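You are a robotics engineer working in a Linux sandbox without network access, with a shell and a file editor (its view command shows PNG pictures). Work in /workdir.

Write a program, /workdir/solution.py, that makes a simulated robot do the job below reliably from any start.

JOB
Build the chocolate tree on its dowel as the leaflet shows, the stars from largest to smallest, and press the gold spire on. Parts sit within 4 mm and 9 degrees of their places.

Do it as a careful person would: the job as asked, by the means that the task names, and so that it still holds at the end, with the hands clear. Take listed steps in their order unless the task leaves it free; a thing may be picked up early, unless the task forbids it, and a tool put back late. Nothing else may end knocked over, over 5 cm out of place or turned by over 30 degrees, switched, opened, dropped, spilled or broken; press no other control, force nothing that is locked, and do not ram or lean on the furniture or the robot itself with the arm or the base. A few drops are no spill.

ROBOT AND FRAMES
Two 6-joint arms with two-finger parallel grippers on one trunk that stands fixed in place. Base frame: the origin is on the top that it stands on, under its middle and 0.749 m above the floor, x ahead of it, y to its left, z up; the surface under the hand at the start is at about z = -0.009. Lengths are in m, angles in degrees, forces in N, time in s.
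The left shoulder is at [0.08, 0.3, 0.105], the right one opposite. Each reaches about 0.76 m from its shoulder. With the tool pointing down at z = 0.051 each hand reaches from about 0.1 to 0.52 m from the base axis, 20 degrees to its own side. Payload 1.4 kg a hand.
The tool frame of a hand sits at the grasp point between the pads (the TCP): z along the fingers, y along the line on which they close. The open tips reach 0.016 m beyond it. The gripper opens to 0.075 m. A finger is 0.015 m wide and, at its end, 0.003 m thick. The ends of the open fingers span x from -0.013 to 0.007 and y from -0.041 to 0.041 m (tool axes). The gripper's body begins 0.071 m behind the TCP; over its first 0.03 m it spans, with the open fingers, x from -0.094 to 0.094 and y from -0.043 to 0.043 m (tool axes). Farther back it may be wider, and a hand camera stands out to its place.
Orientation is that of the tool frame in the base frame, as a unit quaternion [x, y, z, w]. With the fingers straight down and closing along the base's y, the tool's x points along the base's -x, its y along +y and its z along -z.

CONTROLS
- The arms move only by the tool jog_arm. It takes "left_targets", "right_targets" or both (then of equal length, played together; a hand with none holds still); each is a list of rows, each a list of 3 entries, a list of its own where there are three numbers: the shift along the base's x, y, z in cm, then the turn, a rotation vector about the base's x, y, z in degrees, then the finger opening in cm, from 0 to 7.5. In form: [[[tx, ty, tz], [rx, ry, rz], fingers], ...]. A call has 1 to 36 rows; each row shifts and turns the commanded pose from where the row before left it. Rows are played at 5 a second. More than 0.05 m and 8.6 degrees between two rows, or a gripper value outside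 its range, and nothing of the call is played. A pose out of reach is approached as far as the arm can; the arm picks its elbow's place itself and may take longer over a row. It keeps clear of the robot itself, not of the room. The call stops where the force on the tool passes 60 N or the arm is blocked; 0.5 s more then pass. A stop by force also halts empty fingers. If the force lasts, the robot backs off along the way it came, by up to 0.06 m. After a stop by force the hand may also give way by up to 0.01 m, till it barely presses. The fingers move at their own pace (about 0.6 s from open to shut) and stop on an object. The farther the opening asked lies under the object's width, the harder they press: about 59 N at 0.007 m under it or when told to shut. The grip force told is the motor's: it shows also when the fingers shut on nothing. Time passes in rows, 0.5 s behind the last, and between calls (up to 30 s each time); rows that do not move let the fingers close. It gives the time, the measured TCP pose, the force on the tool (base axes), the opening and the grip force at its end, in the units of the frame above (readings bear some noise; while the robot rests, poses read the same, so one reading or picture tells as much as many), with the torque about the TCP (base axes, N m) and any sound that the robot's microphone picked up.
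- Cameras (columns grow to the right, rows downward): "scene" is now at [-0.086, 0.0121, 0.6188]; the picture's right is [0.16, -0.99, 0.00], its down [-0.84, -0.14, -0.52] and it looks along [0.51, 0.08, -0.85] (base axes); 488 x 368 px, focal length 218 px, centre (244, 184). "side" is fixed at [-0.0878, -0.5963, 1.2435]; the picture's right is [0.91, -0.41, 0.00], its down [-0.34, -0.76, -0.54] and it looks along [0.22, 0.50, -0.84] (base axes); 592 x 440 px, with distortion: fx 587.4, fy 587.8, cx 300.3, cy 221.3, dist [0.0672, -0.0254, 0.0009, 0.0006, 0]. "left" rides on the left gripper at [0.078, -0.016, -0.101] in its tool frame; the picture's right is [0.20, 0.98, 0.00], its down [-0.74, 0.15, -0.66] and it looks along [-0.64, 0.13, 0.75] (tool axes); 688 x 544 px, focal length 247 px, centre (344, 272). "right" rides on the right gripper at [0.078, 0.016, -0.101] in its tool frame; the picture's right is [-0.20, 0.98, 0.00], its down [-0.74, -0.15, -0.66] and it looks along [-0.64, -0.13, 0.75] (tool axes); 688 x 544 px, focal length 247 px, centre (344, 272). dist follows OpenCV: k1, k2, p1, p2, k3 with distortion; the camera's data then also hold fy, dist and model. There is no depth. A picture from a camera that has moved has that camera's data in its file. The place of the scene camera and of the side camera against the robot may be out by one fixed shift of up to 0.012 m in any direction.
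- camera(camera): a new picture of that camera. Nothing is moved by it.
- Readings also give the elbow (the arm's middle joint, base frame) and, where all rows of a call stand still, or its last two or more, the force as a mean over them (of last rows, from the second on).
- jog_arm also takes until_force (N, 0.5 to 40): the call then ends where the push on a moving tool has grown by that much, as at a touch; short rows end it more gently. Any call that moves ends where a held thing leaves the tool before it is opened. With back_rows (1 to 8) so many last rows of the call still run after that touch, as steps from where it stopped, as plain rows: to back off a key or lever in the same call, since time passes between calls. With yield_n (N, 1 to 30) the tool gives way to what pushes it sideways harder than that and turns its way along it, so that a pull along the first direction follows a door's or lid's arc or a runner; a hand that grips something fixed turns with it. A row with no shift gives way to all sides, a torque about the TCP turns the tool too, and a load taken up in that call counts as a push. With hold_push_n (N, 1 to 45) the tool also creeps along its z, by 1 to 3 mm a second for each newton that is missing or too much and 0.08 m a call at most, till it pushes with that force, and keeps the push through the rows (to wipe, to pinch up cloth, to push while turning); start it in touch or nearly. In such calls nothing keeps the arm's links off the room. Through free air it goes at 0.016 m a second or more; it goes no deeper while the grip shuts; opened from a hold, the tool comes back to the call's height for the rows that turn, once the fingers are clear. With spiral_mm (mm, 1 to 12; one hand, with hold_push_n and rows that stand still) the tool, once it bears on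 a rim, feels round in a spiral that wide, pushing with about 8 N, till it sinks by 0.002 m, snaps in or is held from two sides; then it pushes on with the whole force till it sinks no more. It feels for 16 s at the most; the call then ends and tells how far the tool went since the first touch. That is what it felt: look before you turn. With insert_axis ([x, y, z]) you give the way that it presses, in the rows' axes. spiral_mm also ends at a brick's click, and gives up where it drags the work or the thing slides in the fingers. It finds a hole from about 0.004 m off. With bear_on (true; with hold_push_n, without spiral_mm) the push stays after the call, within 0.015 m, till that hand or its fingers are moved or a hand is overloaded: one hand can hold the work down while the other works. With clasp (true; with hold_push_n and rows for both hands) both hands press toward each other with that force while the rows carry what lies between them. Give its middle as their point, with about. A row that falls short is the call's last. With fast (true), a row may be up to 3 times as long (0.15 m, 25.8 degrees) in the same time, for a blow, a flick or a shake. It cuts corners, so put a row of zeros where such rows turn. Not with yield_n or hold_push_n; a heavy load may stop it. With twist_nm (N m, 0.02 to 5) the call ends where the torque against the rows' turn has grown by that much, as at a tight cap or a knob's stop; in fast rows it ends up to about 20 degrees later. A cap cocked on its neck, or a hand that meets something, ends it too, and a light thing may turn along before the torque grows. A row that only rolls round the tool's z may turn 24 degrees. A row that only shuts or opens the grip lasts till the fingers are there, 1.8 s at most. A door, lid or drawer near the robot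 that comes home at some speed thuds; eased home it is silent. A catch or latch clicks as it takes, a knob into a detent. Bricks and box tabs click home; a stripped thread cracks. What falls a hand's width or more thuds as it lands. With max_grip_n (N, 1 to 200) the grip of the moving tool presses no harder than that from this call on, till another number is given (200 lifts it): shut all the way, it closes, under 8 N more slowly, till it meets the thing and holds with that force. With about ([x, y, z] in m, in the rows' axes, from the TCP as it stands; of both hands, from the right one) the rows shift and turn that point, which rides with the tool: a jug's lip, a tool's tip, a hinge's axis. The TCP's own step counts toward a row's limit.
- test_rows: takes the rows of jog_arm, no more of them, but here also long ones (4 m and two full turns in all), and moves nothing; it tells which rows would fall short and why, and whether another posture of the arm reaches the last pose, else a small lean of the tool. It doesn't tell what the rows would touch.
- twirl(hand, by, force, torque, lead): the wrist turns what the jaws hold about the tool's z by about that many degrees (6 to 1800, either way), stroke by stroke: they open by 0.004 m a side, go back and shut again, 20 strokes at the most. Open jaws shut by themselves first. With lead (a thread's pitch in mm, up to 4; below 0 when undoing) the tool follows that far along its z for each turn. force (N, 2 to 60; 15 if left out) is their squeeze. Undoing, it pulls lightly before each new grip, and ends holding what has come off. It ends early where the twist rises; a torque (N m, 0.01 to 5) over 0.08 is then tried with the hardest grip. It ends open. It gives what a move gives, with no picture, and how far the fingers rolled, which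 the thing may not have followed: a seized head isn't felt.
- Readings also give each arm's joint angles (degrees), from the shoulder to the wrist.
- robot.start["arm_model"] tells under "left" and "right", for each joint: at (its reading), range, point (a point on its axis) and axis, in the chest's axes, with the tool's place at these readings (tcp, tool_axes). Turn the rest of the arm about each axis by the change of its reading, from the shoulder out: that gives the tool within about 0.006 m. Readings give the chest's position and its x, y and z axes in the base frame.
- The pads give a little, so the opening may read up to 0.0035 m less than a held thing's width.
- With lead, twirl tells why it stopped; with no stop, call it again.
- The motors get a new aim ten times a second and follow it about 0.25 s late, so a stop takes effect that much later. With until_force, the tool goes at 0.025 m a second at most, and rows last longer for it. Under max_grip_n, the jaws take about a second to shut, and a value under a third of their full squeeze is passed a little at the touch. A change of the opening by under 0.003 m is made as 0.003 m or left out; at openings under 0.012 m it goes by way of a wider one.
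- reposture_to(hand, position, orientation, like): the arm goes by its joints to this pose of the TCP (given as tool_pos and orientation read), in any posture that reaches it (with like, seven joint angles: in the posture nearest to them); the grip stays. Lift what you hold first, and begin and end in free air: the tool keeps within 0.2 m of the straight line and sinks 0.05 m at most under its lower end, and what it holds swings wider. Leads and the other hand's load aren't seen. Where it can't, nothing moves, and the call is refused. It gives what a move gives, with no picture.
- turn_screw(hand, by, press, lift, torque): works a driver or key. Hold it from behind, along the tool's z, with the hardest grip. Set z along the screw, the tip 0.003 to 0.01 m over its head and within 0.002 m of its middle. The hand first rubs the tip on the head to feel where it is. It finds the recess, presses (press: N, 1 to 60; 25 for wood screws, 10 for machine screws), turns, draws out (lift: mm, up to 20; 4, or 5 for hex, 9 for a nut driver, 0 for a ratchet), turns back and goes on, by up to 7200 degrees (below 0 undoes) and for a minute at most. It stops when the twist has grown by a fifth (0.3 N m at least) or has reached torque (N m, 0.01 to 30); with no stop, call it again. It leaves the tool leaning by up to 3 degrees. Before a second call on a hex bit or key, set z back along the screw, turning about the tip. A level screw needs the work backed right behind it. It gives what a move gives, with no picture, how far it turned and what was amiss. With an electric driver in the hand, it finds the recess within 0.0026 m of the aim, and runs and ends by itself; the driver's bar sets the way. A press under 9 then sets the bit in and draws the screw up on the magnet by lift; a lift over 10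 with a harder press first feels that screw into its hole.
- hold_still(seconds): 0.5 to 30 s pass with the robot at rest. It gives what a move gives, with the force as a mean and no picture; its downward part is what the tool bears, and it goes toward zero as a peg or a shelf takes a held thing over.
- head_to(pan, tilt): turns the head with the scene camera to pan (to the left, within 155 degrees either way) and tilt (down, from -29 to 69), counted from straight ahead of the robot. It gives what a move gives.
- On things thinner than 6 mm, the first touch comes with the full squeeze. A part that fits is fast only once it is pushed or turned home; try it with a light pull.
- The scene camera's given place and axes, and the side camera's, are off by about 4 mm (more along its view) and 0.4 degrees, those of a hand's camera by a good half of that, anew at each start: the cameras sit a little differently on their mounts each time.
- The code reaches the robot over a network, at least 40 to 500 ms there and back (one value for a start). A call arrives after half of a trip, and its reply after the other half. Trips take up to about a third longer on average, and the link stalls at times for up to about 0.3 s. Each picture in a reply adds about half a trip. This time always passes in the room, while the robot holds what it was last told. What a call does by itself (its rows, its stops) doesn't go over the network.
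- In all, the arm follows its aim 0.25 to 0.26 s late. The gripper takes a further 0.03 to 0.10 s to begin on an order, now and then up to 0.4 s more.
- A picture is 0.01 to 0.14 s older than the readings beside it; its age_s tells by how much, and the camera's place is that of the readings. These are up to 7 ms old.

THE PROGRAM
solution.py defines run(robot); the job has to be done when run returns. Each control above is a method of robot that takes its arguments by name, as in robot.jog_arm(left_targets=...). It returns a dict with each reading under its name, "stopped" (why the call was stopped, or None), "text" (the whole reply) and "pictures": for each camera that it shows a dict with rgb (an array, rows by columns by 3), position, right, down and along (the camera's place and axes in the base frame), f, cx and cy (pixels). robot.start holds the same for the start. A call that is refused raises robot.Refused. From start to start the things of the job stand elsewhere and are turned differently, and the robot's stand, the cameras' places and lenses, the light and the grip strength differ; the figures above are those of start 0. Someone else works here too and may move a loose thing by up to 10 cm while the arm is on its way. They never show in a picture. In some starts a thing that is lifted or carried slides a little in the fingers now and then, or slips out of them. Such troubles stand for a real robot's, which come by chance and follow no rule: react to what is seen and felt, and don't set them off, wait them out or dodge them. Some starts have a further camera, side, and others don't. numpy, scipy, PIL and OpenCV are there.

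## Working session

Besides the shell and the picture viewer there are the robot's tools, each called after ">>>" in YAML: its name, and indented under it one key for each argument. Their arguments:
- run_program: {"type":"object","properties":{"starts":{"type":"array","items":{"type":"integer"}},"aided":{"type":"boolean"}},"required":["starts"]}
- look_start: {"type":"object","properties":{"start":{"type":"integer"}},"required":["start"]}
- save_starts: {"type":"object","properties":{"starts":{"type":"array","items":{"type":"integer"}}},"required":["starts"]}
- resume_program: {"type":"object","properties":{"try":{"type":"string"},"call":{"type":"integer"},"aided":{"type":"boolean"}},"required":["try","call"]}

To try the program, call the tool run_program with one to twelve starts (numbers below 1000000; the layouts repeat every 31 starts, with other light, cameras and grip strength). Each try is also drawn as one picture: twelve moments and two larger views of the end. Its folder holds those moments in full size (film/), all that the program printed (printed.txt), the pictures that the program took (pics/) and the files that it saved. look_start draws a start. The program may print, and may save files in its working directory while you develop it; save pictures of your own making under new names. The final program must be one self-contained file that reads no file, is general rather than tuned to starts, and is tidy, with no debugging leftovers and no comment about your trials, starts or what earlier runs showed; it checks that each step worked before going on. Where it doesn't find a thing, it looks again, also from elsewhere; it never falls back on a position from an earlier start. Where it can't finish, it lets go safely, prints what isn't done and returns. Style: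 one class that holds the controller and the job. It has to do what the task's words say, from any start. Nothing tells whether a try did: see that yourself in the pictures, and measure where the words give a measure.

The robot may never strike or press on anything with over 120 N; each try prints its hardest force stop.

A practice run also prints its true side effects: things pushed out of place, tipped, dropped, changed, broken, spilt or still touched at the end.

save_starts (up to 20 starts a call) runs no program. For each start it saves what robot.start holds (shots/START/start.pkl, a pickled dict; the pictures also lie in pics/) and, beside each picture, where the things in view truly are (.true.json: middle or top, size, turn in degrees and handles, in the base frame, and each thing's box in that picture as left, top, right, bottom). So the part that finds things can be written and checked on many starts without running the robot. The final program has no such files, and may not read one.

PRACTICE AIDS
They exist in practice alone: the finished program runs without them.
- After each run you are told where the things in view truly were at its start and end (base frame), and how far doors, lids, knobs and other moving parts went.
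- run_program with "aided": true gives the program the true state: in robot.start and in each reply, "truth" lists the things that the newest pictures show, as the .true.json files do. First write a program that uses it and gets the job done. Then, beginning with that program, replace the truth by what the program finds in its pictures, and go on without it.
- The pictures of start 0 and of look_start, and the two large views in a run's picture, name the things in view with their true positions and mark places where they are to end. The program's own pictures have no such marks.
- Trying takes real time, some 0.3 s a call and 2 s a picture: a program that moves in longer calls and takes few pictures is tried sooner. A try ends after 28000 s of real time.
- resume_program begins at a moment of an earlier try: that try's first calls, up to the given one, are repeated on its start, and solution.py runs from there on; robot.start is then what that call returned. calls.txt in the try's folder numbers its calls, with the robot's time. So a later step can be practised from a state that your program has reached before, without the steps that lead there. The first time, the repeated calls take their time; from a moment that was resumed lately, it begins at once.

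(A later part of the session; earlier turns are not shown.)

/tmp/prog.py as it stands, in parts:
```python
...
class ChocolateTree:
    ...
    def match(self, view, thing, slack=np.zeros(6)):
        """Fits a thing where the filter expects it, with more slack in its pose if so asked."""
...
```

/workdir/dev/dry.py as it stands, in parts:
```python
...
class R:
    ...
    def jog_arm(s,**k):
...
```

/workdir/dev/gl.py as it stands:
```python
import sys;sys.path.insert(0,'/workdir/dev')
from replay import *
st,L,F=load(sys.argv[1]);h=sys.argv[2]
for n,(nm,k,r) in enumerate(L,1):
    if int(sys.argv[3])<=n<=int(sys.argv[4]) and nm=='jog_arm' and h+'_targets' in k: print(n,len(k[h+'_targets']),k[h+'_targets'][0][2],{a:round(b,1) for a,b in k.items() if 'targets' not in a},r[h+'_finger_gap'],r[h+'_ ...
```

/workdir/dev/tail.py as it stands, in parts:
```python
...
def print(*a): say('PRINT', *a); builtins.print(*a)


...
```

```bash
cd /workdir; cat > solution.py <<'E'
def run(robot):
    Z=[0,0,0]
    h='left'
    def go(o,**k):
        r=robot.jog_arm(**{h+'_targets':[[Z,Z,o]]*2},**k); return r[h+'_finger_gap']*1e3
    for f in (200,8):
        go(6,max_grip_n=f)
        for rep in range(2):
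            o=[]
            for d in (.3,.6,.9,1.2,1.5,1.8,2.1,2.4,2.7,3,3.3,3.6,4,4.4,4.8,5.2,5.6,6,6.5,7,8):
                go(6);a=go(4);b=go(4-d/10);o.append('%.1f: %.1f %.1f'%(d,a-40,40-b))
            print(f,' | '.join(o))
E
```

```text
(no output)
```

>>> resume_program:
  try: "069_start134"
  call: 151

```text
start 134: the program ran to its end; ended at 508 s after 254 calls; force stops 0; side effects: none; picture: runs/071_start134/film.png
truly, at the start (base frame, m): marble tree foot middle [0.331, -0.218, 0.094], turned -97.0 degrees; chocolate trunk middle [0.42, 0.149, 0.004], turned -50.0 degrees; chocolate star middle [0.229, -0.629, -0.003], turned 15.0 degrees; white chocolate ring middle [0.144, -0.009, -0.002], turned 158.0 degrees; chocolate star middle [0.136, -0.125, -0.003], turned 146.0 degrees; white chocolate ring middle [0.35, -0.348, -0.002], turned 3.0 degrees; chocolate star middle [0.279, 0.145, -0.003], turned -87.0 degrees; white chocolate ring middle [0.274, -0.442, -0.002], turned -172.0 degrees; chocolate star middle [0.366, -0.431, -0.003], turned -18.0 degrees; white chocolate ring middle [0.484, -0.263, -0.002], turned -126.0 degrees; chocolate star middle [0.378, -0.061, -0.003], turned -152.0 degrees; white chocolate ring middle [0.531, 0.077, -0.002], turned 1.0 degrees; chocolate star middle [0.116, -0.436, -0.003], turned -90.0 degrees; gold spire middle [0.564, -0.342, 0.005], turned 105.0 degrees; chocolate tree leaflet middle [0.678, 0.019, 0.124], turned -96.0 degrees
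truly, at the end (base frame, m): marble tree foot middle [0.331, -0.218, 0.094], turned -97.0 degrees; chocolate trunk middle [0.42, 0.149, 0.004], turned -50.0 degrees; chocolate star middle [0.229, -0.629, -0.003], turned 15.0 degrees; white chocolate ring middle [0.144, -0.009, -0.002], turned 158.0 degrees; chocolate star middle [0.136, -0.125, -0.003], turned 146.0 degrees; white chocolate ring middle [0.35, -0.348, -0.002], turned 3.0 degrees; chocolate star middle [0.279, 0.145, -0.003], turned -87.0 degrees; white chocolate ring middle [0.274, -0.442, -0.002], turned -172.0 degrees; chocolate star middle [0.366, -0.431, -0.003], turned -18.0 degrees; white chocolate ring middle [0.484, -0.263, -0.002], turned -126.0 degrees; chocolate star middle [0.378, -0.061, -0.003], turned -152.0 degrees; white chocolate ring middle [0.531, 0.077, -0.002], turned 1.0 degrees; chocolate star middle [0.116, -0.436, -0.003], turned -90.0 degrees; gold spire middle [0.564, -0.342, 0.005], turned 105.0 degrees; chocolate tree leaflet middle [0.678, 0.019, 0.124], turned -96.0 degrees
200 0.3: -0.1 0.1 | 0.6: -0.1 0.1 | 0.9: -0.1 0.1 | 1.2: -0.1 0.1 | 1.5: -0.1 0.1 | 1.8: -0.1 3.0 | 2.1: -0.1 3.0 | 2.4: -0.1 3.0 | 2.7: -0.1 3.0 | 3.0: -0.1 3.0 | 3.3: -0.1 3.0 | 3.6: -0.1 4.0 | 4.0: -0.1 4.0 | 4.4: -0.1 4.0 | 4.8: -0.1 5.0 | 5.2: -0.1 5.0 | 5.6: -0.1 6.0 | 6.0: -0.1 6.0 | 6.5: -0.1 6.0 | 7.0: -0.1 7.0 | 8.0: -0.1 8.0
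200 0.3: -0.1 0.1 | 0.6: -0.1 0.1 | 0.9: -0.1 0.1 | 1.2: -0.1 0.1 | 1.5: -0.1 0.1 | 1.8: -0.1 3.0 | 2.1: -0.1 3.0 | 2.4: -0.1 3.0 | 2.7: -0.1 3.0 | 3.0: -0.1 3.0 | 3.3: -0.1 3.0 | 3.6: -0.1 4.0 | 4.0: -0.1 4.0 | 4.4: -0.1 4.0 | 4.8: -0.1 5.0 | 5.2: -0.1 5.0 | 5.6: -0.1 6.0 | 6.0: -0.1 6.0 | 6.5: -0.1 6.0 | 7.0: -0.1 7.0 | 8.0: -0.1 8.0
8 0.3: -1.1 1.1 | 0.6: -1.1 1.1 | 0.9: 0.9 2.0 | 1.2: 0.9 0.1 | 1.5: -0.7 0.7 | 1.8: 1.3 1.7 | 2.1: -0.7 0.7 | 2.4: -0.7 0.7 | 2.7: -0.7 3.7 | 3.0: -1.1 2.0 | 3.3: 1.3 2.0 | 3.6: -1.1 5.0 | 4.0: -1.1 4.0 | 4.4: -1.1 4.0 | 4.8: -1.1 4.0 | 5.2: -1.1 4.0 | 5.6: -0.7 3.7 | 6.0: 1.3 4.7 | 6.5: 1.3 4.7 | 7.0: -0.7 7.0 | 8.0: -1.1 7.0
8 0.3: -1.1 1.1 | 0.6: -1.1 1.1 | 0.9: -1.1 1.1 | 1.2: -1.1 1.1 | 1.5: -1.1 1.1 | 1.8: -1.1 1.1 | 2.1: -1.1 1.1 | 2.4: 0.9 2.0 | 2.7: -1.1 1.1 | 3.0: -1.1 4.0 | 3.3: -1.1 4.0 | 3.6: 0.9 2.0 | 4.0: 0.9 4.7 | 4.4: -0.7 3.7 | 4.8: -1.1 4.0 | 5.2: -1.1 4.0 | 5.6: -1.1 4.0 | 6.0: 0.9 5.0 | 6.5: 0.9 5.0 | 7.0: 0.9 8.0 | 8.0: -0.7 7.7
```

```bash
cd /workdir; python dev/gl.py 069_start50 right 69 74;python dev/gl.py 069_start50 left 69 74; cat > solution.py <<'E'
def run(robot):
    Z=[0,0,0]
    h=min(('left','right'),key=lambda h:robot.start[h+'_tool_pos'][2])
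    def go(o,n=1,**k):
        r=robot.jog_arm(**{h+'_targets':[[Z,Z,o]]*n},**k); return '%.1f/%.1f'%(r[h+'_finger_gap']*1e3,r[h+'_gripper_force'])
    go(3.6,max_grip_n=200)
    for c in (2.3,2.2):
      for n in (1,2):
        o=[]
        for a in (2.6,2.7,2.8,2.9,3.0,3.1,3.2,3.3,3.4,3.5,3.6,3.7,3.8,2.5,2.5,2.5):
            go(3.9);go(a if a<3.6 else a+.6);go(a);o.append(go(c,n))
        print(c,n,' '.join(o))
    go(4)
E
```

```text
69 7 3.5800000000000005 {} 0.0361 0.0 105.8 [0.2605, 0.0151, 0.0247] [0.2, -0.3, 2.3] 
70 1 3.5800000000000005 {} 0.0361 0.0 106.7 [0.2618, 0.0147, 0.0209] [-1.1, -2.2, 1.2] 
71 1 3.5800000000000005 {} 0.0361 0.1 107.5 [0.2613, 0.0153, 0.0215] [-1.5, -4.1, -0.3] 
72 2 0 {'max_grip_n': 1} 0.0244 3.4 109.2 [0.2618, 0.0162, 0.0206] [-0.9, -2.7, -0.3] 
73 2 0 {} 0.0244 2.5 110.2 [0.2618, 0.0162, 0.0206] [-1.5, -2.9, -0.2] 
```

>>> resume_program:
  try: "069_start50"
  call: 71

```text
start 50: the program ran to its end; ended at 360 s after 258 calls; force stops 0; side effects: none; picture: runs/072_start50/film.png
truly, at the start (base frame, m): marble tree foot middle [0.368, -0.041, 0.103], turned -96.0 degrees; chocolate trunk middle [0.29, 0.157, 0.013], turned 138.0 degrees; chocolate star middle [0.487, -0.3, 0.006], turned 138.0 degrees; white chocolate ring middle [0.509, 0.042, 0.007], turned -80.0 degrees; chocolate star middle [0.257, 0.373, 0.006], turned -58.0 degrees; white chocolate ring middle [0.2, -0.158, 0.007], turned 13.0 degrees; chocolate star middle [0.467, 0.383, 0.006], turned -81.0 degrees; white chocolate ring middle [0.293, -0.433, 0.007], turned -151.0 degrees; chocolate star middle [0.498, -0.126, 0.006], turned -100.0 degrees; white chocolate ring middle [0.2, -0.098, 0.007], turned 157.0 degrees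; chocolate star middle [0.195, 0.173, 0.006], turned -25.0 degrees; white chocolate ring middle [0.461, 0.215, 0.007], turned 76.0 degrees; chocolate star middle [0.286, -0.346, 0.006], turned -55.0 degrees; gold spire middle [0.244, 0.017, 0.013], turned -28.0 degrees; chocolate tree leaflet middle [0.682, 0.185, 0.132], turned -99.0 degrees
truly, at the end (base frame, m): marble tree foot middle [0.368, -0.041, 0.103], turned -96.0 degrees; chocolate trunk middle [0.29, 0.157, 0.013], turned 138.0 degrees; chocolate star middle [0.487, -0.3, 0.006], turned 138.0 degrees; white chocolate ring middle [0.509, 0.042, 0.007], turned -80.0 degrees; chocolate star middle [0.257, 0.373, 0.006], turned -58.0 degrees; white chocolate ring middle [0.2, -0.158, 0.007], turned 13.0 degrees; chocolate star middle [0.467, 0.383, 0.006], turned -81.0 degrees; white chocolate ring middle [0.293, -0.433, 0.007], turned -151.0 degrees; chocolate star middle [0.498, -0.126, 0.006], turned -100.0 degrees; white chocolate ring middle [0.2, -0.098, 0.007], turned 157.0 degrees; chocolate star middle [0.195, 0.173, 0.006], turned -25.0 degrees; white chocolate ring middle [0.461, 0.215, 0.007], turned 76.0 degrees; chocolate star middle [0.286, -0.346, 0.006], turned -55.0 degrees; gold spire middle [0.249, 0.015, 0.013], turned 52.0 degrees
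2.3 1 23.3/9.5 23.8/21.7 24.2/8.9 24.2/11.7 24.0/14.7 24.2/12.9 24.2/12.9 24.0/14.2 24.2/12.4 24.2/11.6 24.2/11.9 24.2/13.4 24.2/13.2 24.2/9.4 24.2/8.9 24.2/8.4
2.3 2 24.0/14.9 24.0/15.3 24.2/13.5 24.2/11.5 24.2/13.2 24.2/14.1 24.2/13.6 24.2/13.5 24.2/12.8 24.2/12.7 24.2/14.7 24.2/13.4 24.2/12.4 24.2/8.5 24.2/8.3 24.2/8.3
2.2 1 24.0/17.9 24.0/19.8 24.0/17.3 24.0/19.3 24.0/22.3 24.0/17.5 24.0/19.5 24.0/22.5 24.0/19.4 24.0/22.9 24.0/21.2 24.0/19.6 24.0/22.2 24.0/18.3 24.0/18.6 24.0/18.8
2.2 2 24.0/22.7 24.0/23.2 24.0/19.1 24.0/22.4 24.0/23.0 24.0/24.5 24.2/20.0 24.0/22.2 24.0/24.6 24.0/19.4 24.0/24.2 24.0/24.5 24.0/22.2 24.0/19.3 24.0/19.1 24.2/20.4
```

```bash
cd /workdir; cat > /tmp/a.py <<'E'
import glob,re,collections,numpy as np
R=collections.defaultdict(lambda:collections.defaultdict(list))
for f in sorted(glob.glob('/workdir/runs/0*/dev.txt')):
    run=f.split('/')[-2]
    if int(run[:3])<16 or run[:3] in('068','069'): continue
    st=int(run.split('start')[1]);name=None
    for l in open(f):
        m=re.match(r'PLAN \d+ t\d+ (star \d|\w+)',l)
        if m: name=m[1]
        m=re.match(r'  grasp \d+ True ([\d.]+) ([\d.]+)',l)
        if m and name: R[name][st].append(float(m[1]))
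for n in sorted(R):
    v={s:min(g) for s,g in R[n].items()};a=np.array([x for g in R[n].values() for x in g])
    print(n,len(v),'pct',np.percentile(a,[5,25,50,75,95,100]).round(1),sorted(((g,s) for s,g in v.items()))[:9])
E
python /tmp/a.py; grep -n "opening == 0\|held_gap\|def grip_width" src/*.py; sed -n '/^def grip_width/,/^def pressing_pose/p' src/a_head.py; grep -n "spire" src/a_head.py | head; grep -B3 -A3 "27.3" runs/067_start247/dev.txt | cut -c1-150 | tail -8
```

```text
ring 93 pct [26.3 26.6 26.9 27.1 27.4 27.7] [(24.1, 5), (25.2, 246), (25.7, 50), (26.0, 2), (26.0, 21), (26.0, 222), (26.2, 6), (26.2, 10), (26.2, 47)]
spire 90 pct [22.3 22.8 23.1 23.8 24.9 32.6] [(18.2, 134), (20.5, 252), (21.6, 1), (21.7, 6), (22.0, 240), (22.2, 12), (22.4, 16), (22.4, 31), (22.4, 43)]
star 1 91 pct [66.  68.3 68.8 69.3 69.6 70. ] [(63.1, 9), (64.7, 16), (65.0, 1), (65.1, 227), (66.3, 17), (66.8, 13), (67.6, 2), (67.7, 5), (67.8, 14)]
star 2 91 pct [59.2 60.6 61.  61.2 61.6 61.9] [(58.7, 227), (58.8, 1), (58.8, 13), (58.8, 17), (59.4, 9), (59.6, 2), (59.8, 5), (59.9, 14), (60.1, 0)]
star 3 91 pct [52.  52.6 52.8 53.2 53.5 53.7] [(49.4, 17), (50.1, 1), (51.2, 13), (51.8, 5), (51.9, 9), (52.0, 2), (52.0, 47), (52.1, 10), (52.1, 14)]
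star 4 91 pct [45.  45.6 45.9 46.1 46.5 46.7] [(44.2, 17), (44.4, 2), (44.5, 1), (44.7, 9), (44.8, 13), (45.0, 5), (45.2, 10), (45.2, 47), (45.3, 152)]
star 5 92 pct [38.2 38.6 38.9 39.  39.2 39.6] [(36.7, 1), (36.7, 17), (37.2, 13), (38.0, 2), (38.2, 0), (38.2, 5), (38.3, 10), (38.3, 14), (38.3, 39)]
star 6 88 pct [31.2 31.9 32.1 32.3 32.5 32.7] [(30.7, 17), (30.8, 13), (31.1, 1), (31.1, 9), (31.1, 233), (31.2, 2), (31.3, 5), (31.5, 0), (31.6, 14)]
trunk 91 pct [36.4 36.9 37.1 37.3 37.6 37.7] [(35.8, 30), (36.0, 28), (36.0, 39), (36.3, 0), (36.4, 5), (36.4, 6), (36.4, 13), (36.5, 14), (36.5, 252)]
src/a_head.py:578:def grip_width(name):
src/c_move.py:156:            if arm.load is not None and (arm.gap < arm.held_gap - 8 * MM or "left the tool" in str(trouble)):
src/e_job.py:46:        arm.held_gap = arm.gap
src/e_job.py:52:        arm.load, arm.held_gap = part, arm.gap
src/e_job.py:285:            if arm.opening == 0:
def grip_width(name):
    """A star is held by two neighbouring tips, so that the hand stays clear of the dowel."""
    if name in STARS:
        return (STARS[name][0] + 4) * MM
    return 23.8 * MM if name == "spire" else 2 * SHAPES[name].radius


def open_width(name):
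    return min(grip_width(name) + 12 * MM, MAX_GAP)


def grip_headings(name, pose):
    if name in STARS:
        return yaw_of(pose) + np.arange(30, 360, 60) * DEG
    if on_side(pose):
        skews = np.linspace(-45, 45, 9) if name == "spire" else [-12, 0, 12]
        return yaw_of(pose) + np.add.outer([0, 180], skews).ravel() * DEG
    return np.arange(0, 360, 15) * DEG


def grip_pose(name, pose, floor, heading, tilt):
    """The tool pose that takes a thing with the fingertips just above the floor it lies on."""
    centre, lead = pose[:3, 3], PADS[2] * np.sin(tilt) - PADS[0] * np.cos(tilt)
    if name in STARS:
        reach = (0.866 * STARS[name][0] - 0.7) * MM
        heading = heading + wrap(yaw_of(pose) + 30 * DEG - heading, 60 * DEG)
        slope = bearing(heading) @ pose[:3, 2]
        centre, lead, floor = middle(name, pose), lead + reach * np.sqrt(1 - slope ** 2), floor + reach * slope
    elif on_side(pose):
        skew = wrap(yaw_of(pose) - heading, np.pi)
        heading = heading + skew * (abs(skew) < 8 * DEG)
        if name == "spire":
            centre = centre + 10 * MM * pose[:3, 2]
        else:
            centre, floor = middle(name, pose), floor + SHAPES[name].radius - 9 * MM
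    height = floor + (7 * abs(np.sin(tilt)) + 16 * np.cos(tilt) + (0.3 if name in STARS else 1.5)) * MM
    place = centre * [1, 1, 0] - np.expand_dims(lead, -1) * bearing(heading) + np.multiply.outer(height, UP)
    return frame(place, attitude(heading, tilt))


def ahead_of(tool):
    """The level direction in which a tool's fingers lean."""
    return np.cross(tool[..., :3, 1], UP)


def upright_tilt(held):
    """The tilt of the tool at which a held part stands upright."""
    return np.arctan2(-held[0, 2], -held[2, 2])


def upright_pose(held, place, heading, yaw=None):
    """The tool pose that stands a held part upright on a place, a star at a yaw if one is given."""
    axes = attitude(heading, upright_tilt(held))
    axes = turn(np.cross(axes @ held[:3, 2], UP)) @ axes
    if yaw is not None:
        axes = turn(np.multiply.outer(wrap(yaw - heading_of(axes @ held[:3, 0]), 60 * DEG), UP)) @ axes
    return frame(place - axes @ held[:3, 3], axes)


def swing(angle):
    """A turn about the line between the pads."""
    return frame(PADS, turn(vec(0, angle, 0))) @ frame(-PADS)


def resting_pose(name, held, spot, heading):
    """The tool pose that lays a held part on a spot of the table, with the hand camera clear of that."""
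    tilt = upright_tilt(held)
    if name != "spire" and -50 * DEG < tilt < 68 * DEG:
        return upright_pose(held, spot, heading) @ swing(max(tilt - 50 * DEG, 0))
    x, _, z = held[:3, 2]
    axes = attitude(heading, np.arctan(-z / x) - np.sign(x) * 2 * DEG)
    return frame(spot + SHAPES[name].radius * UP - axes @ middle(name, held), axes)


def arc_start(tool, reach):
    """From a tool pose to where its levelling arc begins: the star hangs a little beyond the support."""
    return (reach + 13 * MM) * UP + (reach + 47 * MM) * ahead_of(tool)


def levelling_arc(tool, reach):
    """Tool poses down to a given one that lay a hanging star level on a support some way ahead of the pads."""
    lever = 7 * MM * UP - reach * ahead_of(tool)
    shifts = turn(np.outer(np.arange(90, -1, -15) * DEG, tool[:3, 1])) @ lever - lever
    return moved(tool, np.vstack([arc_start(tool, reach), shifts]))


def entry_height(name):
    """The height at which a part has the dowel's tip safely in its hole."""
    return DOWEL_TOP - (4 if name == "spire" else 7) * MM


def headroom(held):
    """How much dowel may stand above a held part's underside before it meets the gripper's body."""
    (x, _, z), (sine, _, cosine) = held[:3, 3], -held[:3, 2]
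    way = (z + 66 * MM) / max(cosine, 0.01)
    passes = (x - way * sine + 94 * MM) * cosine < -6 * MM
    return DOWEL_TOP if passes or cosine < 0.1 else way - 4 * MM * abs(sine) / cosine


def pressing_pose(place, heading):
1:"""Builds the chocolate tree on its dowel and presses the spire on.
26:         "star 5", "ring", "star 6", "spire"]
321:SHAPES["spire"] = lathe([(5.2, 1), (5.2, 0), (11.9, 0), (11.9, 18.8), (9, 21), (9, 24), (11, 26.4), (12.3, 29.2),
539:    axes = axes @ turn(vec(0, 88 if name == "spire" else 90, 0) * DEG)
572:        return sideways if name == "spire" else [np.eye(4)] + sideways * fallen
582:    return 23.8 * MM if name == "spire" else 2 * SHAPES[name].radius
593:        skews = np.linspace(-45, 45, 9) if name == "spire" else [-12, 0, 12]
609:        if name == "spire":
645:    if name != "spire" and -50 * DEG < tilt < 68 * DEG:
666:    return DOWEL_TOP - (4 if name == "spire" else 7) * MM
--
PLAN 989 t1316 spire right h23 a20 cost 12.4 relay [46.8 -9. ]
  look 992 r confirm fits 6 known 15 | spire q0.89 n138
  look 996 r confirm fits 5 known 15 | spire q0.87 n140
  grasp 1005 True 27.3 7.0
  look 1010 r check_load fits 4 known 15 | spire MISS | foot q0.83 n66
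  look 1013 r put_down fits 5 known 15 | spire MISS | foot MISS
  look 1018 r confirm fits 6 known 15 | spire q0.88 n127
```

```bash
cd /workdir; sed -n 1,130p src/b_mind.py
```

```text
class ChocolateTree:
    """The controller and the job."""

    CELL = 2 * MM
    GRID = vec(*np.meshgrid(np.arange(-0.06, 0.78, CELL), np.arange(-0.75, 0.75, CELL), indexing="ij"), 0)

    def __init__(self, robot):
        self.robot = robot
        self.rng = np.random.default_rng(1)
        self.state, self.cov = np.zeros(0), np.zeros((0, 0))
        self.table = self.unknowns([7 * MM], -4 * MM)
        self.head_shift = self.unknowns([5 * MM] * 3)
        self.head_mount = self.unknowns([3 * MM, 3 * MM, 5 * MM] + [0.4 * DEG] * 3)
        self.head_drift = self.unknowns([0.5 * MM] * 3 + [0.06 * DEG] * 3)
        self.arms = {name: self.new_arm(name, side) for name, side in (("left", 1), ("right", -1))}
        self.foot, self.leaflet = self.new_thing("foot"), self.new_thing("leaflet")
        self.parts = [self.new_thing(name) for name in ORDER]
        self.things = [self.foot, self.leaflet] + self.parts
        self.stack, self.stray, self.snapped, self.head = [], None, False, None
        self.firmness, self.fallen = FIRM, set()
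        self.stand = [box((-58, 58), (-58, 58), (-20, 50)),
                      convex([vec(x + dx, y, z) for x, z in ((0, 0), (-0.14, 0.45))
                              for dx in (-0.025, 0.025) for y in (-0.025, 0.025)])]
        self.plates = [box((18, front), (y - 103, y + 103), (-20, top))
                       for y in (-300, 300) for front, top in ((102, 16), (62, 70))]
        self.spots = self.GRID[::10, ::10].reshape(-1, 3)
        self.interest = prospect(self.spots)
        self.territory = [vec(x, y, 0) for x in (0.0, 0.45) for y in (-0.33, 0.33)]
        self.note(robot.start)

    # ------------------------------------------------------------ the filter

    def unknowns(self, sigmas, means=0.0):
        """Adds values to the filter; gives their slots."""
        slots = slice(len(self.state), len(self.state) + len(sigmas))
        self.state = np.r_[self.state, np.zeros(len(sigmas)) + means]
        self.cov = np.pad(self.cov, (0, len(sigmas)))
        self.cov[slots, slots] = np.diag(np.square(sigmas))
        return Record(at=slots, sigmas=np.array(sigmas))

    def new_arm(self, name, side):
        start = self.robot.start
        read = frame(start[name + "_tool_pos"], Rotation.from_quat(start[name + "_orientation"]).as_matrix())
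        q = arm_joints(side, read)
        return Record(
            name=name, side=side, q=q, aim=q, slack=np.zeros(6), opening=MAX_GAP, views=[], snags=[],
            load=None, camera=inverse(read) @ picture_pose(start["pictures"][name]),
            base=self.unknowns([6 * MM, 5 * MM, 4 * MM, 0.3 * DEG, 0.4 * DEG, 0], [8 * MM, 0, 0, 0, -0.8 * DEG, 0]),
            zero=self.unknowns(np.array([1, 0.8, 1.2, 2, 2.5, 3]) * DEG, np.array([0, 0, 0, 1, 0, 0]) * DEG),
            sag=self.unknowns(np.array([0, 0.04, 0.08, 0.2, 0.3, 0.05]) * DEG,
                              np.array([0, 0.04, 0.03, 0.3, -0.4, 0]) * DEG),
            play=self.unknowns(np.full(6, 0.025 * DEG), np.array([0.13, 0.02, 0, 0, 0.04, 0.05]) * DEG),
            drift=self.unknowns(np.array([0.06, 0.05, 0.06, 0.12, 0.12, 0.12]) * DEG),
            mount=self.unknowns([2.8 * MM] * 3 + [0.3 * DEG] * 3))

    def new_thing(self, name):
        """Its holder is None until it is found, then the table, an arm or the foot."""
        return Record(name=name, shape=SHAPES[name], error=self.unknowns(np.zeros(6)), holder=None,
                      rest=np.eye(4), misses=0, sightings=0, droops=0)

    def fade(self, values, kept):
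        """Lets passing errors be drawn anew, but for a share that is kept."""
        self.state[values.at] *= kept
        self.cov[values.at] *= kept
        self.cov[:, values.at] *= kept
        self.cov[values.at, values.at] += np.diag(values.sigmas ** 2 * (1 - kept ** 2))

    def loosen(self, thing, sigmas):
        self.cov[thing.error.at, thing.error.at] += np.diag(np.square(sigmas))

    def assign(self, thing, holder, rest, sigmas):
        """Starts a thing afresh at a pose in its holder's frame."""
        thing.holder, thing.rest, thing.misses = holder, rest, 0
        self.fade(thing.error, 0)
        self.loosen(thing, sigmas)

    def linearise(self, pose_of):
        """A pose that depends on the state, and how its own step changes with the state."""
        poses = pose_of(self.state + np.vstack([0 * self.state, 1e-6 * np.eye(len(self.state))]))
        return poses[0], to_step(inverse(poses[0]) @ poses[1:]).T / 1e-6

    def absorb(self, slopes, info, pull, floor):
        """The Kalman update for a measured step, given in information form."""
        cross = self.cov @ slopes.T
        gain = cross @ np.linalg.inv(np.eye(6) + info @ (slopes @ cross + floor))
        self.state += gain @ pull
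        self.cov -= gain @ info @ cross.T
        self.cov = (self.cov + self.cov.T) / 2

    # ------------------------------------------------------------ where things truly are

    def mounting(self, arm, state):
        return frame(arm_base(arm.side)) @ to_pose(state[..., arm.base.at]) @ frame(-arm_base(arm.side))

    def joint_errors(self, arm, q, state):
        return (state[..., arm.zero.at] + state[..., arm.sag.at] * weight_torques(arm.side, q)
                - state[..., arm.play.at] * arm.slack + state[..., arm.drift.at])

    def tool(self, arm, state=None, q=None):
        """The true pose of a tool, now or at other joint readings."""
        state, q = self.state if state is None else state, arm.q if q is None else q
        return self.mounting(arm, state) @ arm_chain(arm.side, q + self.joint_errors(arm, q, state))[2]

    def solve(self, arm, tool):
        """The joint readings at which a tool truly has a pose."""
        q = arm_joints(arm.side, inverse(self.mounting(arm, self.state)) @ tool)
        return q - self.joint_errors(arm, q - self.state[arm.zero.at], self.state)

    def level(self):
        return self.state[self.table.at][0]

    def held_pose(self, thing, state=None):
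        """The pose of a thing in its holder's frame."""
        error = (self.state if state is None else state)[..., thing.error.at]
        return frame(thing.rest[:3, 3] + error[..., :3], turn(error[..., 3:]) @ thing.rest[:3, :3])

    def pose(self, thing, state=None):
        state = self.state if state is None else state
        if thing.holder is self.table:
            carrier = frame(state[..., self.table.at] * UP)
        elif thing.holder is self.foot:
            carrier = self.pose(self.foot, state)
        else:
            carrier = self.tool(thing.holder, state)
        return carrier @ self.held_pose(thing, state)

    def eye(self, view, state):
        if view.arm is None:
```

```bash
cd /workdir; sed -n 200,470p src/b_mind.py; sed -n '/def park(/,$p' src/c_move.py
```

```text
            hit = passes_within(apply(eye, points), eye[:3, 3], centres, radii).any(1)
            for pieces, local in solids:
                grow = min(2 * norm(local[:3, 3]) / view.focal, 5 * MM)
                hit |= screened(pieces, apply(local, points), local[:3, 3], grow)
            return hit

        return hidden

    def match(self, view, thing, slack=np.zeros(6)):
        """Fits a thing where the filter expects it, with more slack in its pose if so asked."""
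        pose, slopes = self.linearise(lambda x: inverse(self.eye(view, x)) @ self.pose(thing, x))
        own = slopes[:, thing.error.at] * slack
        spread = slopes @ self.cov @ slopes.T + own @ own.T
        hidden = self.occlusion(view, self.state, thing)
        outline = trace(view, thing.shape, pose, hidden)
        if len(outline.uv) < 8:
            return None
        step = sweep(view, outline, pose, spread, self.rng)
        guess = self.state + self.cov @ slopes.T @ np.linalg.solve(spread + 1e-10 * np.eye(6), step)
        fit = fit_outline(view, thing.shape, pose, spread, step, self.occlusion(view, guess, thing))
        if fit:
            fit.slopes, fit.slack, fit.eye = slopes, slack, inverse(pose)[:3, 3]
            fit.doubt = np.sqrt(((outline.slopes @ spread) * outline.slopes).sum(1).mean()) * pose[2, 3] / view.focal
        return fit

    def accept(self, view, thing, fit):
        self.loosen(thing, fit.slack)
        bent = np.repeat([0.05 * MM + 0.06 * norm(fit.step[:3]), 0.03 * DEG + 0.06 * norm(fit.step[3:])], 3)
        # A hand sees its own load at a shallow angle, and misjudges how far away that is.
        depth = np.r_[fit.eye, 0, 0, 0] * 0.01 * (thing.holder is view.arm)
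        self.absorb(fit.slopes, fit.info, fit.pull, np.diag(bent ** 2) + np.outer(depth, depth))
        thing.misses, thing.sightings = 0, thing.sightings + 1
        view.fits[id(thing)] = fit

    def track(self, view, thing):
        """Updates the filter with a thing in a picture, or counts a miss; gives the share that should show."""
        fit = self.match(view, thing)
        if fit is None or fit.doubt > 8 * MM and thing.shape.radius < 25 * MM:
            return 0
        shown = fit.outline.shown
        needed = 0.5 + 2 / len(fit.outline.uv) + min(0.1, 15 * fit.doubt) + 0.1 * (1 - shown)
        good = fit.quality > needed and fit.surprise < 25
        shaky = not good or fit.quality < 0.8 and thing.holder is view.arm
        if shaky and fit.doubt < 4 * MM and shown > 0.4 and len(fit.outline.uv) > 13:
            loose = self.match(view, thing, self.leeway(thing))
            if loose and loose.quality > max(needed + 0.1, fit.quality + 0.1 * (fit.surprise < 25)):
                fit, good = loose, True
            elif fit.quality < 0.4 and shown > 0.6:
                thing.misses += 1
        if good:
            self.accept(view, thing, fit)
        return shown

    def leeway(self, thing):
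        """How far a thing may have shifted unnoticed: on the table, on the dowel or in the fingers."""
        if thing.holder is self.table:
            return looseness(5 * MM, 6 * DEG, 0, 0)
        if thing.holder is self.foot:
            return looseness(0.3 * MM, 8 * DEG, MM, DEG)
        return np.array([2.5 * MM, 0.5 * MM, 2.5 * MM, 2 * DEG, 6 * DEG, 2 * DEG])

    def calibrate_mount(self, view):
        """Fits the open fingers, which tells how the hand camera sits."""
        arm = view.arm
        pose, slopes = self.linearise(lambda x: inverse(arm.camera @ to_pose(x[..., arm.mount.at])))
        shape = solid(self.hand(arm).edges, [])
        spread = slopes @ self.cov @ slopes.T
        field = edge_field(cv2.GaussianBlur(view.image, (0, 0), 1.0), 7)
        bare = Record(**{**vars(view), "field": field, "wide_field": cv2.GaussianBlur(field, (0, 0), 1.5)})
        fit = fit_outline(view, shape, pose, spread, sweep(bare, trace(view, shape, pose), pose, spread, self.rng))
        if fit and fit.quality > 0.6:
            self.absorb(slopes, fit.info, fit.pull, np.diag([0.4 * MM] * 3 + [0.2 * DEG] * 3) ** 2)

    def study(self, view):
        """Follows every known thing in a picture, those most easily told apart first."""
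        eye = self.eye(view, self.state)

        def prominence(thing):
            way = middle(thing.name, self.pose(thing)) - eye[:3, 3]
            return min(thing.shape.radius, 0.05) / norm(way) * (0.3 + abs(way[2]) / norm(way))

        order = sorted(self.known(), key=prominence, reverse=True)
        if not self.calibrated(view.arm):
            order.sort(key=lambda thing: thing is not self.foot)
        for thing in order:
            if thing is not self.leaflet and prominence(thing) * view.focal > 3:
                self.track(view, thing)
        for part in self.loose():
            doubtful = id(part) in view.fits and view.fits[id(part)].quality < 0.8
            if part.misses > min(part.sightings - 1, 1) or doubtful and self.size_lead(view, part) < -1:
                self.forget(part)
        if any(id(part) in view.fits for part in self.stack):
            self.foot.misses = 0

    def size_lead(self, view, part):
        """How clearly a star fits better at its own size than at the next ones; from 1 on it is plain."""
        if part.name not in STARS:
            return np.inf
        own, slack = part.shape, self.leeway(part)
        fit, rivals = self.match(view, part, slack), []
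        for name, (tip, _) in STARS.items():
            if 0 < abs(tip - STARS[part.name][0]) < 10:
                part.shape = SHAPES[name]
                rivals.append(self.match(view, part, slack))
        part.shape = own
        if not (fit and all(rivals)):
            return 0
        return (fit.quality - max(rival.quality for rival in rivals)) * min(len(fit.outline.uv), 100) / 10

    def suspect(self, place, reach):
        """Draws the search to the table round a place."""
        away = norm((self.spots - place)[:, :2])
        self.interest = np.maximum(self.interest, np.exp(-(away / reach) ** 2) / reach)

    def forget(self, part):
        """Gives a part up as lost, to be looked for around its last place first."""
        self.interest = np.maximum(self.interest, prospect(self.spots) * 0.05)
        place = self.pose(part)[:3, 3]
        self.suspect(place, 0.13)
        if norm((place - self.dowel(0))[:2]) < 20 * MM:
            self.stray = part
        part.holder, part.sightings, part.shape = None, 0, SHAPES[part.name]

    def identify(self, view, place, radius, tint, hidden):
        """The best fitting kind of thing for a patch on the table: its merit, name and pose."""
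        light, (glare, red, yellow) = np.median(tint[:, 0]), tint[tint[:, 0].argmax()]
        likely = {name: 0.45 < radius / (notch * MM) < 2.3 for name, (_, notch) in STARS.items()}
        likely.update(trunk=light < -0.1 and 8 * MM < radius < 38 * MM,
                      ring=radius < 28 * MM and glare > -0.25 and red + yellow < 0.6,
                      spire=radius < 36 * MM and np.percentile(tint[:, 2], 80) > 0.4)
        camera = inverse(self.eye(view, self.state)) @ frame(self.level() * UP)
        fallen = {part.name for part in self.parts if part.holder is None} & self.fallen
        trials = []
        for name in filter(likely.get, likely):
            reach = 5 if name == "ring" else 7
            shifts = vec(*np.mgrid[-reach:reach + 1, -reach:reach + 1].reshape(2, -1), 0) * 3 * MM
            for rest in moved(np.array(postures(name, name in fallen)), place):
                outline = trace(view, SHAPES[name], camera @ rest, spacing=3.0)
                if len(outline.uv) > 5:
                    uv = pixels(view, apply(camera @ rest, outline.place) + (shifts @ camera[:3, :3].T)[:, None])
                    score = agreement(view.field, uv, outline.normals) @ outline.weight / outline.weight.sum()
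                    trials.append((score.max(), name, moved(rest, shifts[score.argmax()])))
        best = (0, None, None)
        for score, name, rest in sorted(trials, key=lambda trial: -trial[0])[:6]:
            if score < 0.25:
                break
            ways = np.kron(np.eye(2), rest[:3, :3].T) * looseness(2 * MM, 4 * DEG, MM, 3 * DEG * propped(rest))
            shape, pose, spread = SHAPES[name], camera @ rest, ways @ ways.T
            step = sweep(view, trace(view, shape, pose), pose, spread, self.rng, 600)
            fit = fit_outline(view, shape, pose, spread, step, hidden)
            if fit and fit.outline.shown > 0.6:
                merit = fit.quality - 0.3 * np.average(np.minimum(abs(fit.miss), 1), weights=fit.outline.weight)
                rest = rest @ to_pose(fit.step)
                merit -= 0.1 * (name in STARS) + 0.05 * propped(rest)
                if merit > best[0]:
                    best = (merit, name, rest if propped(rest) else at_rest(name, rest))
        return best

    def discover(self, view):
        """Looks over the table in a picture for the things that aren't known."""
        eye = self.eye(view, self.state)
        cells = apply(inverse(eye), self.GRID + (self.level() + 8 * MM) * UP)
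        uv, far = pixels(view, cells), norm(cells)
        steep = eye[2, 3] / far
        valid = in_picture(view, uv) & (steep > 0.42) & (cells[..., 2] > 0.03) & (far < 4.6 * MM * view.focal)
        hidden = self.occlusion(view, self.state)
        free = valid[::2, ::2].copy()
        free[free] = ~hidden(cells[::2, ::2][free])
        valid &= np.kron(free, np.ones((2, 2), bool))[:len(valid), :valid.shape[1]]
        if valid[::8, ::8].sum() < 20:
            return
        plain = ndimage.minimum_filter(valid, 15) & (far < 1.8 * MM * view.focal) & (steep > 0.55)
        self.interest[plain[::10, ::10].ravel()] *= 0.25
        tint = tint_map(view, uv, valid)
        finds = []
        for (i, j), radius in blobs(tint, valid):
            patch = tint[max(i - 4, 0):i + 5, max(j - 4, 0):j + 5].reshape(-1, 3)
            if prospect(self.GRID[i, j]) > 0:
                finds.append(self.identify(view, self.GRID[i, j], radius * self.CELL, patch, hidden))
        for merit, name, rest in sorted(finds, key=lambda find: -find[0]):
            part = next((t for t in self.parts if t.name == name and t.holder is None), None)
            if merit < 0.35 or part is None or not self.vacant(name, rest):
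                continue
            self.assign(part, self.table, rest, looseness(6 * MM, 8 * DEG * has_yaw(name, rest)))
            self.loosen(part, looseness(0, 0, 2 * MM, 3 * DEG) * propped(rest))
            fit = self.match(view, part)
            unmistakable = [t.name for t in self.parts if t.name in STARS and t.holder is None] == [name]
            if fit and fit.quality > 0.55 and (unmistakable or merit > 0.5 and self.size_lead(view, part) > 0.3):
                self.accept(view, part, fit)
                self.territory.append(rest[:3, 3])
            else:
                part.holder = None
                self.suspect(rest[:3, 3], 0.03)

    def vacant(self, name, rest):
        """Whether no known part or foot lies where a thing would."""
        return all(norm((middle(name, rest) - middle(t.name, self.pose(t)))[:2])
                   > 0.55 * (SHAPES[name].radius + t.shape.radius)
                   for t in self.known() if t.holder is self.table and t is not self.leaflet)

    def locate(self, view, thing):
        """Searches a whole picture for the foot or the leaflet; if that fails, all stays as it was."""
        eye, old = self.eye(view, self.state), self.held_pose(thing)
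        before = self.state.copy(), self.cov.copy(), dict(vars(thing))
        if thing is self.foot:
            places, turns = self.GRID[30:360:3, 100:-100:3].reshape(-1, 3), np.zeros(1)
            sigmas = looseness(6 * MM, 12 * DEG * (len(self.stack) > 1), 0, 0)
        else:
            places, turns = self.GRID[200::5, ::5].reshape(-1, 3), np.arange(-50, 51, 4) * DEG
            sigmas = looseness(6 * MM, 2 * DEG, 0, 0)
        yaws = (heading_of(places - eye[:3, 3]) - np.pi / 2)[:, None] + turns
        rests = frame(places[:, None], turn(yaws[..., None] * UP)).reshape(-1, 4, 4)
        camera = inverse(eye) @ frame(self.level() * UP)
        scores = rank_poses(view, thing.shape, camera @ rests, vec(0, -0.45, 0.6))
        if thing.holder is not None:
            scores -= 0.2 * (norm(rests[:, :3, 3] - old[:3, 3]) > 0.14)
            rests[:, :3, :3] = old[:3, :3]
        fits = []
        for _ in range(8):
            rest = rests[scores.argmax()]
            scores[norm(rests[:, :3, 3] - rest[:3, 3]) < 20 * MM] = -1
            self.assign(thing, self.table, rest, sigmas)
            fit = self.match(view, thing)
            if fit and fit.outline.shown > 0.3:
                fits.append((fit.quality * (0.7 + 0.3 * fit.outline.shown), rest, fit))
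        merit, rest, fit = max(fits, key=lambda f: f[0], default=(0, None, None))
        if merit > (0.62 if thing is self.foot else 0.55):
            thing.rest = rest
            self.accept(view, thing, fit)
        else:
            self.state, self.cov, fields = before
            vars(thing).update(fields)

    def calibrated(self, arm, limit=0.7 * DEG):
        """Whether the direction of a hand camera is known to within a limit."""
        slopes = self.linearise(lambda x: self.eye(Record(arm=arm), x))[1][3:]
        return np.trace(slopes @ self.cov @ slopes.T) < limit ** 2
    def park(self, arm):
        """Folds an arm back over its own side, away from the tree."""
        headings = arm.side * np.array([15, 35, 55, -5]) * DEG
        tools = frame(arm_base(arm.side) * [1, 1, 0] + 0.2 * bearing(headings) + 0.29 * UP,
                      attitude(headings, 45 * DEG))
        room = self.clearance(arm, self.solve(arm, tools), MAX_GAP, far=20 * MM)
        tool = tools[(np.minimum(norm((tools[:, :3, 3] - self.dowel(0))[:, :2]), 0.25) + 3 * room).argmax()]
        if norm(self.tool(arm)[:3, 3] - tool[:3, 3]) > 30 * MM:
            self.travel(arm, tool)

    def park_both(self):
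        for arm in self.arms.values():
            self.park(arm)

    # ------------------------------------------------------------ looking round

    def viewpoints(self, arm, targets, distances, tilts=(-10, 40), count=4000):
        """Random clear tool poses whose camera has one of the targets in the open part of its picture."""
        rng, spread = self.rng, np.clip(np.arange(count) / 1000, 1, 1.75)  # later ones serve where room is short
        targets = targets[rng.integers(len(targets), size=count)]
        headings = heading_of(targets - arm_base(arm.side)) + rng.normal(size=count) * spread * 40 * DEG
        axes = attitude(headings, rng.uniform(*tilts, count) * DEG) @ arm.camera[:3, :3]
        rays = vec(rng.uniform(-0.6, 0.6, count) * spread, rng.uniform(-0.75, -0.25, count), 1)
        rays *= (rng.uniform(*distances, count) / norm(rays))[:, None]
        tools = frame(targets - (axes @ rays[..., None])[..., 0], axes) @ inverse(arm.camera)
        q = self.solve(arm, tools)
        fine = np.flatnonzero((joint_room(q) > 8 * DEG) & (tools[:, 2, 3] > 0.11))[:250]
        fine = fine[self.clearance(arm, q[fine], arm.opening, arm.load) > 50 * MM] if len(fine) else fine
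        return tools[fine], q[fine]

    @staticmethod
    def in_sight(arm, tools, points, farthest):
        """For each tool pose and point, whether the hand camera would see it past the gripper."""
        seen = apply(inverse(tools @ arm.camera), points)
        u, v = np.moveaxis(seen[..., :2] / np.maximum(seen[..., 2:], MM), -1, 0)
        return (abs(u) < 1.25) & (abs(v) < 1) & ((v < -0.2) | (abs(u) > 0.8)) & (norm(seen) < farthest)

    def visit(self, arm, tools, scores):
        """Goes to the best of some poses that can be reached; tells whether there was one."""
        for k in np.argsort(-scores)[:4]:
            try:
                self.travel(arm, tools[k])
                return True
            except RuntimeError:
                if norm(arm.aim - arm.q) == 0:
                    self.park(arm)
        return False

    def survey_options(self, arm):
        """Views for an arm, rated by the unsearched table and the landmarks they show, and by novelty."""
        chances = self.interest / self.interest.sum()
        marks = np.array([middle(t.name, self.pose(t)) for t in self.known() if t is not self.leaflet])
        targets = np.r_[self.spots[self.rng.choice(len(chances), 30, p=chances)], marks]
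        tools, q = self.viewpoints(arm, targets if len(arm.views) > 1 else self.dowel(0.05)[None], (0.2, 0.38))
        eyes = (tools @ arm.camera)[:, None, :3, 3]
        shown = self.in_sight(arm, tools, self.spots, 0.44) & (eyes[..., 2] > 0.58 * norm(eyes - self.spots))
        novelty = np.min([norm((q - past) * [0.5, 0.7, 0.7, 1, 1, 0.7]) for past in arm.views + [arm.q]], 0)
        scores = np.sqrt(self.in_sight(arm, tools, marks, 0.4).sum(1)) * (0.3 + np.minimum(novelty, 1))
        if len(self.known()) < len(self.things):
            scores = 0.3 * scores + 6 * (shown @ chances) * (scores > 0 if len(arm.views) < 5 else 1)
        if len(arm.views) < 5:
            rim = self.dowel(FOOT_TOP) + self.foot.shape.radius * bearing(np.arange(8) * np.pi / 4)
            centres, radii = self.balls(arm, q, arm.opening)
            scores = scores * [0.3 ** passes_within(rim, self.head, c, radii).any(1).sum() for c in centres]
        return Record(arm=arm, tools=tools, scores=scores, shown=shown)

    def survey(self, options):
        """Takes a view. An arm that isn't calibrated yet goes by the foot, so that must not have been moved."""
        arm = options.arm
        if self.visit(arm, options.tools, options.scores):
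            if self.calibrated(arm) or self.glance(self.foot) or len(arm.views) >= 5:
                self.interest[options.shown[options.scores.argmax()]] *= 0.4
                self.look(arm)

    def search(self, wanted, most=14):
        """Looks over the table from ever new places until wanted() gives what it is after."""
        for _ in range(most):
            if wanted():
                break
            options = max(map(self.survey_options, self.arms.values()), key=lambda o: o.scores.max(initial=-1))
            self.park(self.other(options.arm))
            self.survey(options)
        return wanted()

    def inspect(self, arm, thing, tries=3):
        """Looks at a thing from new places; gives its fit once it is seen."""
        for _ in range(tries):
            if thing.holder is None:
                return None
            target = middle(thing.name, self.pose(thing))[None]
            tools, q = self.viewpoints(arm, target, (0.16, 0.3), (0, 60))
            down = (tools @ arm.camera)[:, :3, 3] - target
            scores = np.minimum(norm(q - arm.q), 0.6) - 2 * norm(down) - 2 * abs(down[:, 2] / norm(down) - 0.6)
            if self.visit(arm, tools, scores) and id(thing) in (view := self.look(arm)).fits:
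                return view.fits[id(thing)]
        return None

    def watch(self, arm):
        """Sets the free arm's camera on the dowel's tip from the side; gives that arm if it could."""
        mate, tip = self.other(arm), self.dowel(DOWEL_TOP)
        tools, q = self.viewpoints(mate, tip[None], (0.2, 0.42), (30, 75))
        sight = (tools @ mate.camera)[:, :3, 3] - tip
        ahead = ahead_of(self.tool(arm))
        scores = (norm(np.cross(sight, ahead)[:, 2:]) - 0.5 * abs(sight[:, 2]) + 0.2 * sight @ ahead) / norm(sight)
        scores -= 2 * norm(sight) + 0.1 * norm(q - mate.q)
        apart = norm((tools[:, :3, 3] - tip)[:, :2]) > 0.14
        return mate if self.visit(mate, tools[apart], scores[apart]) else None
```

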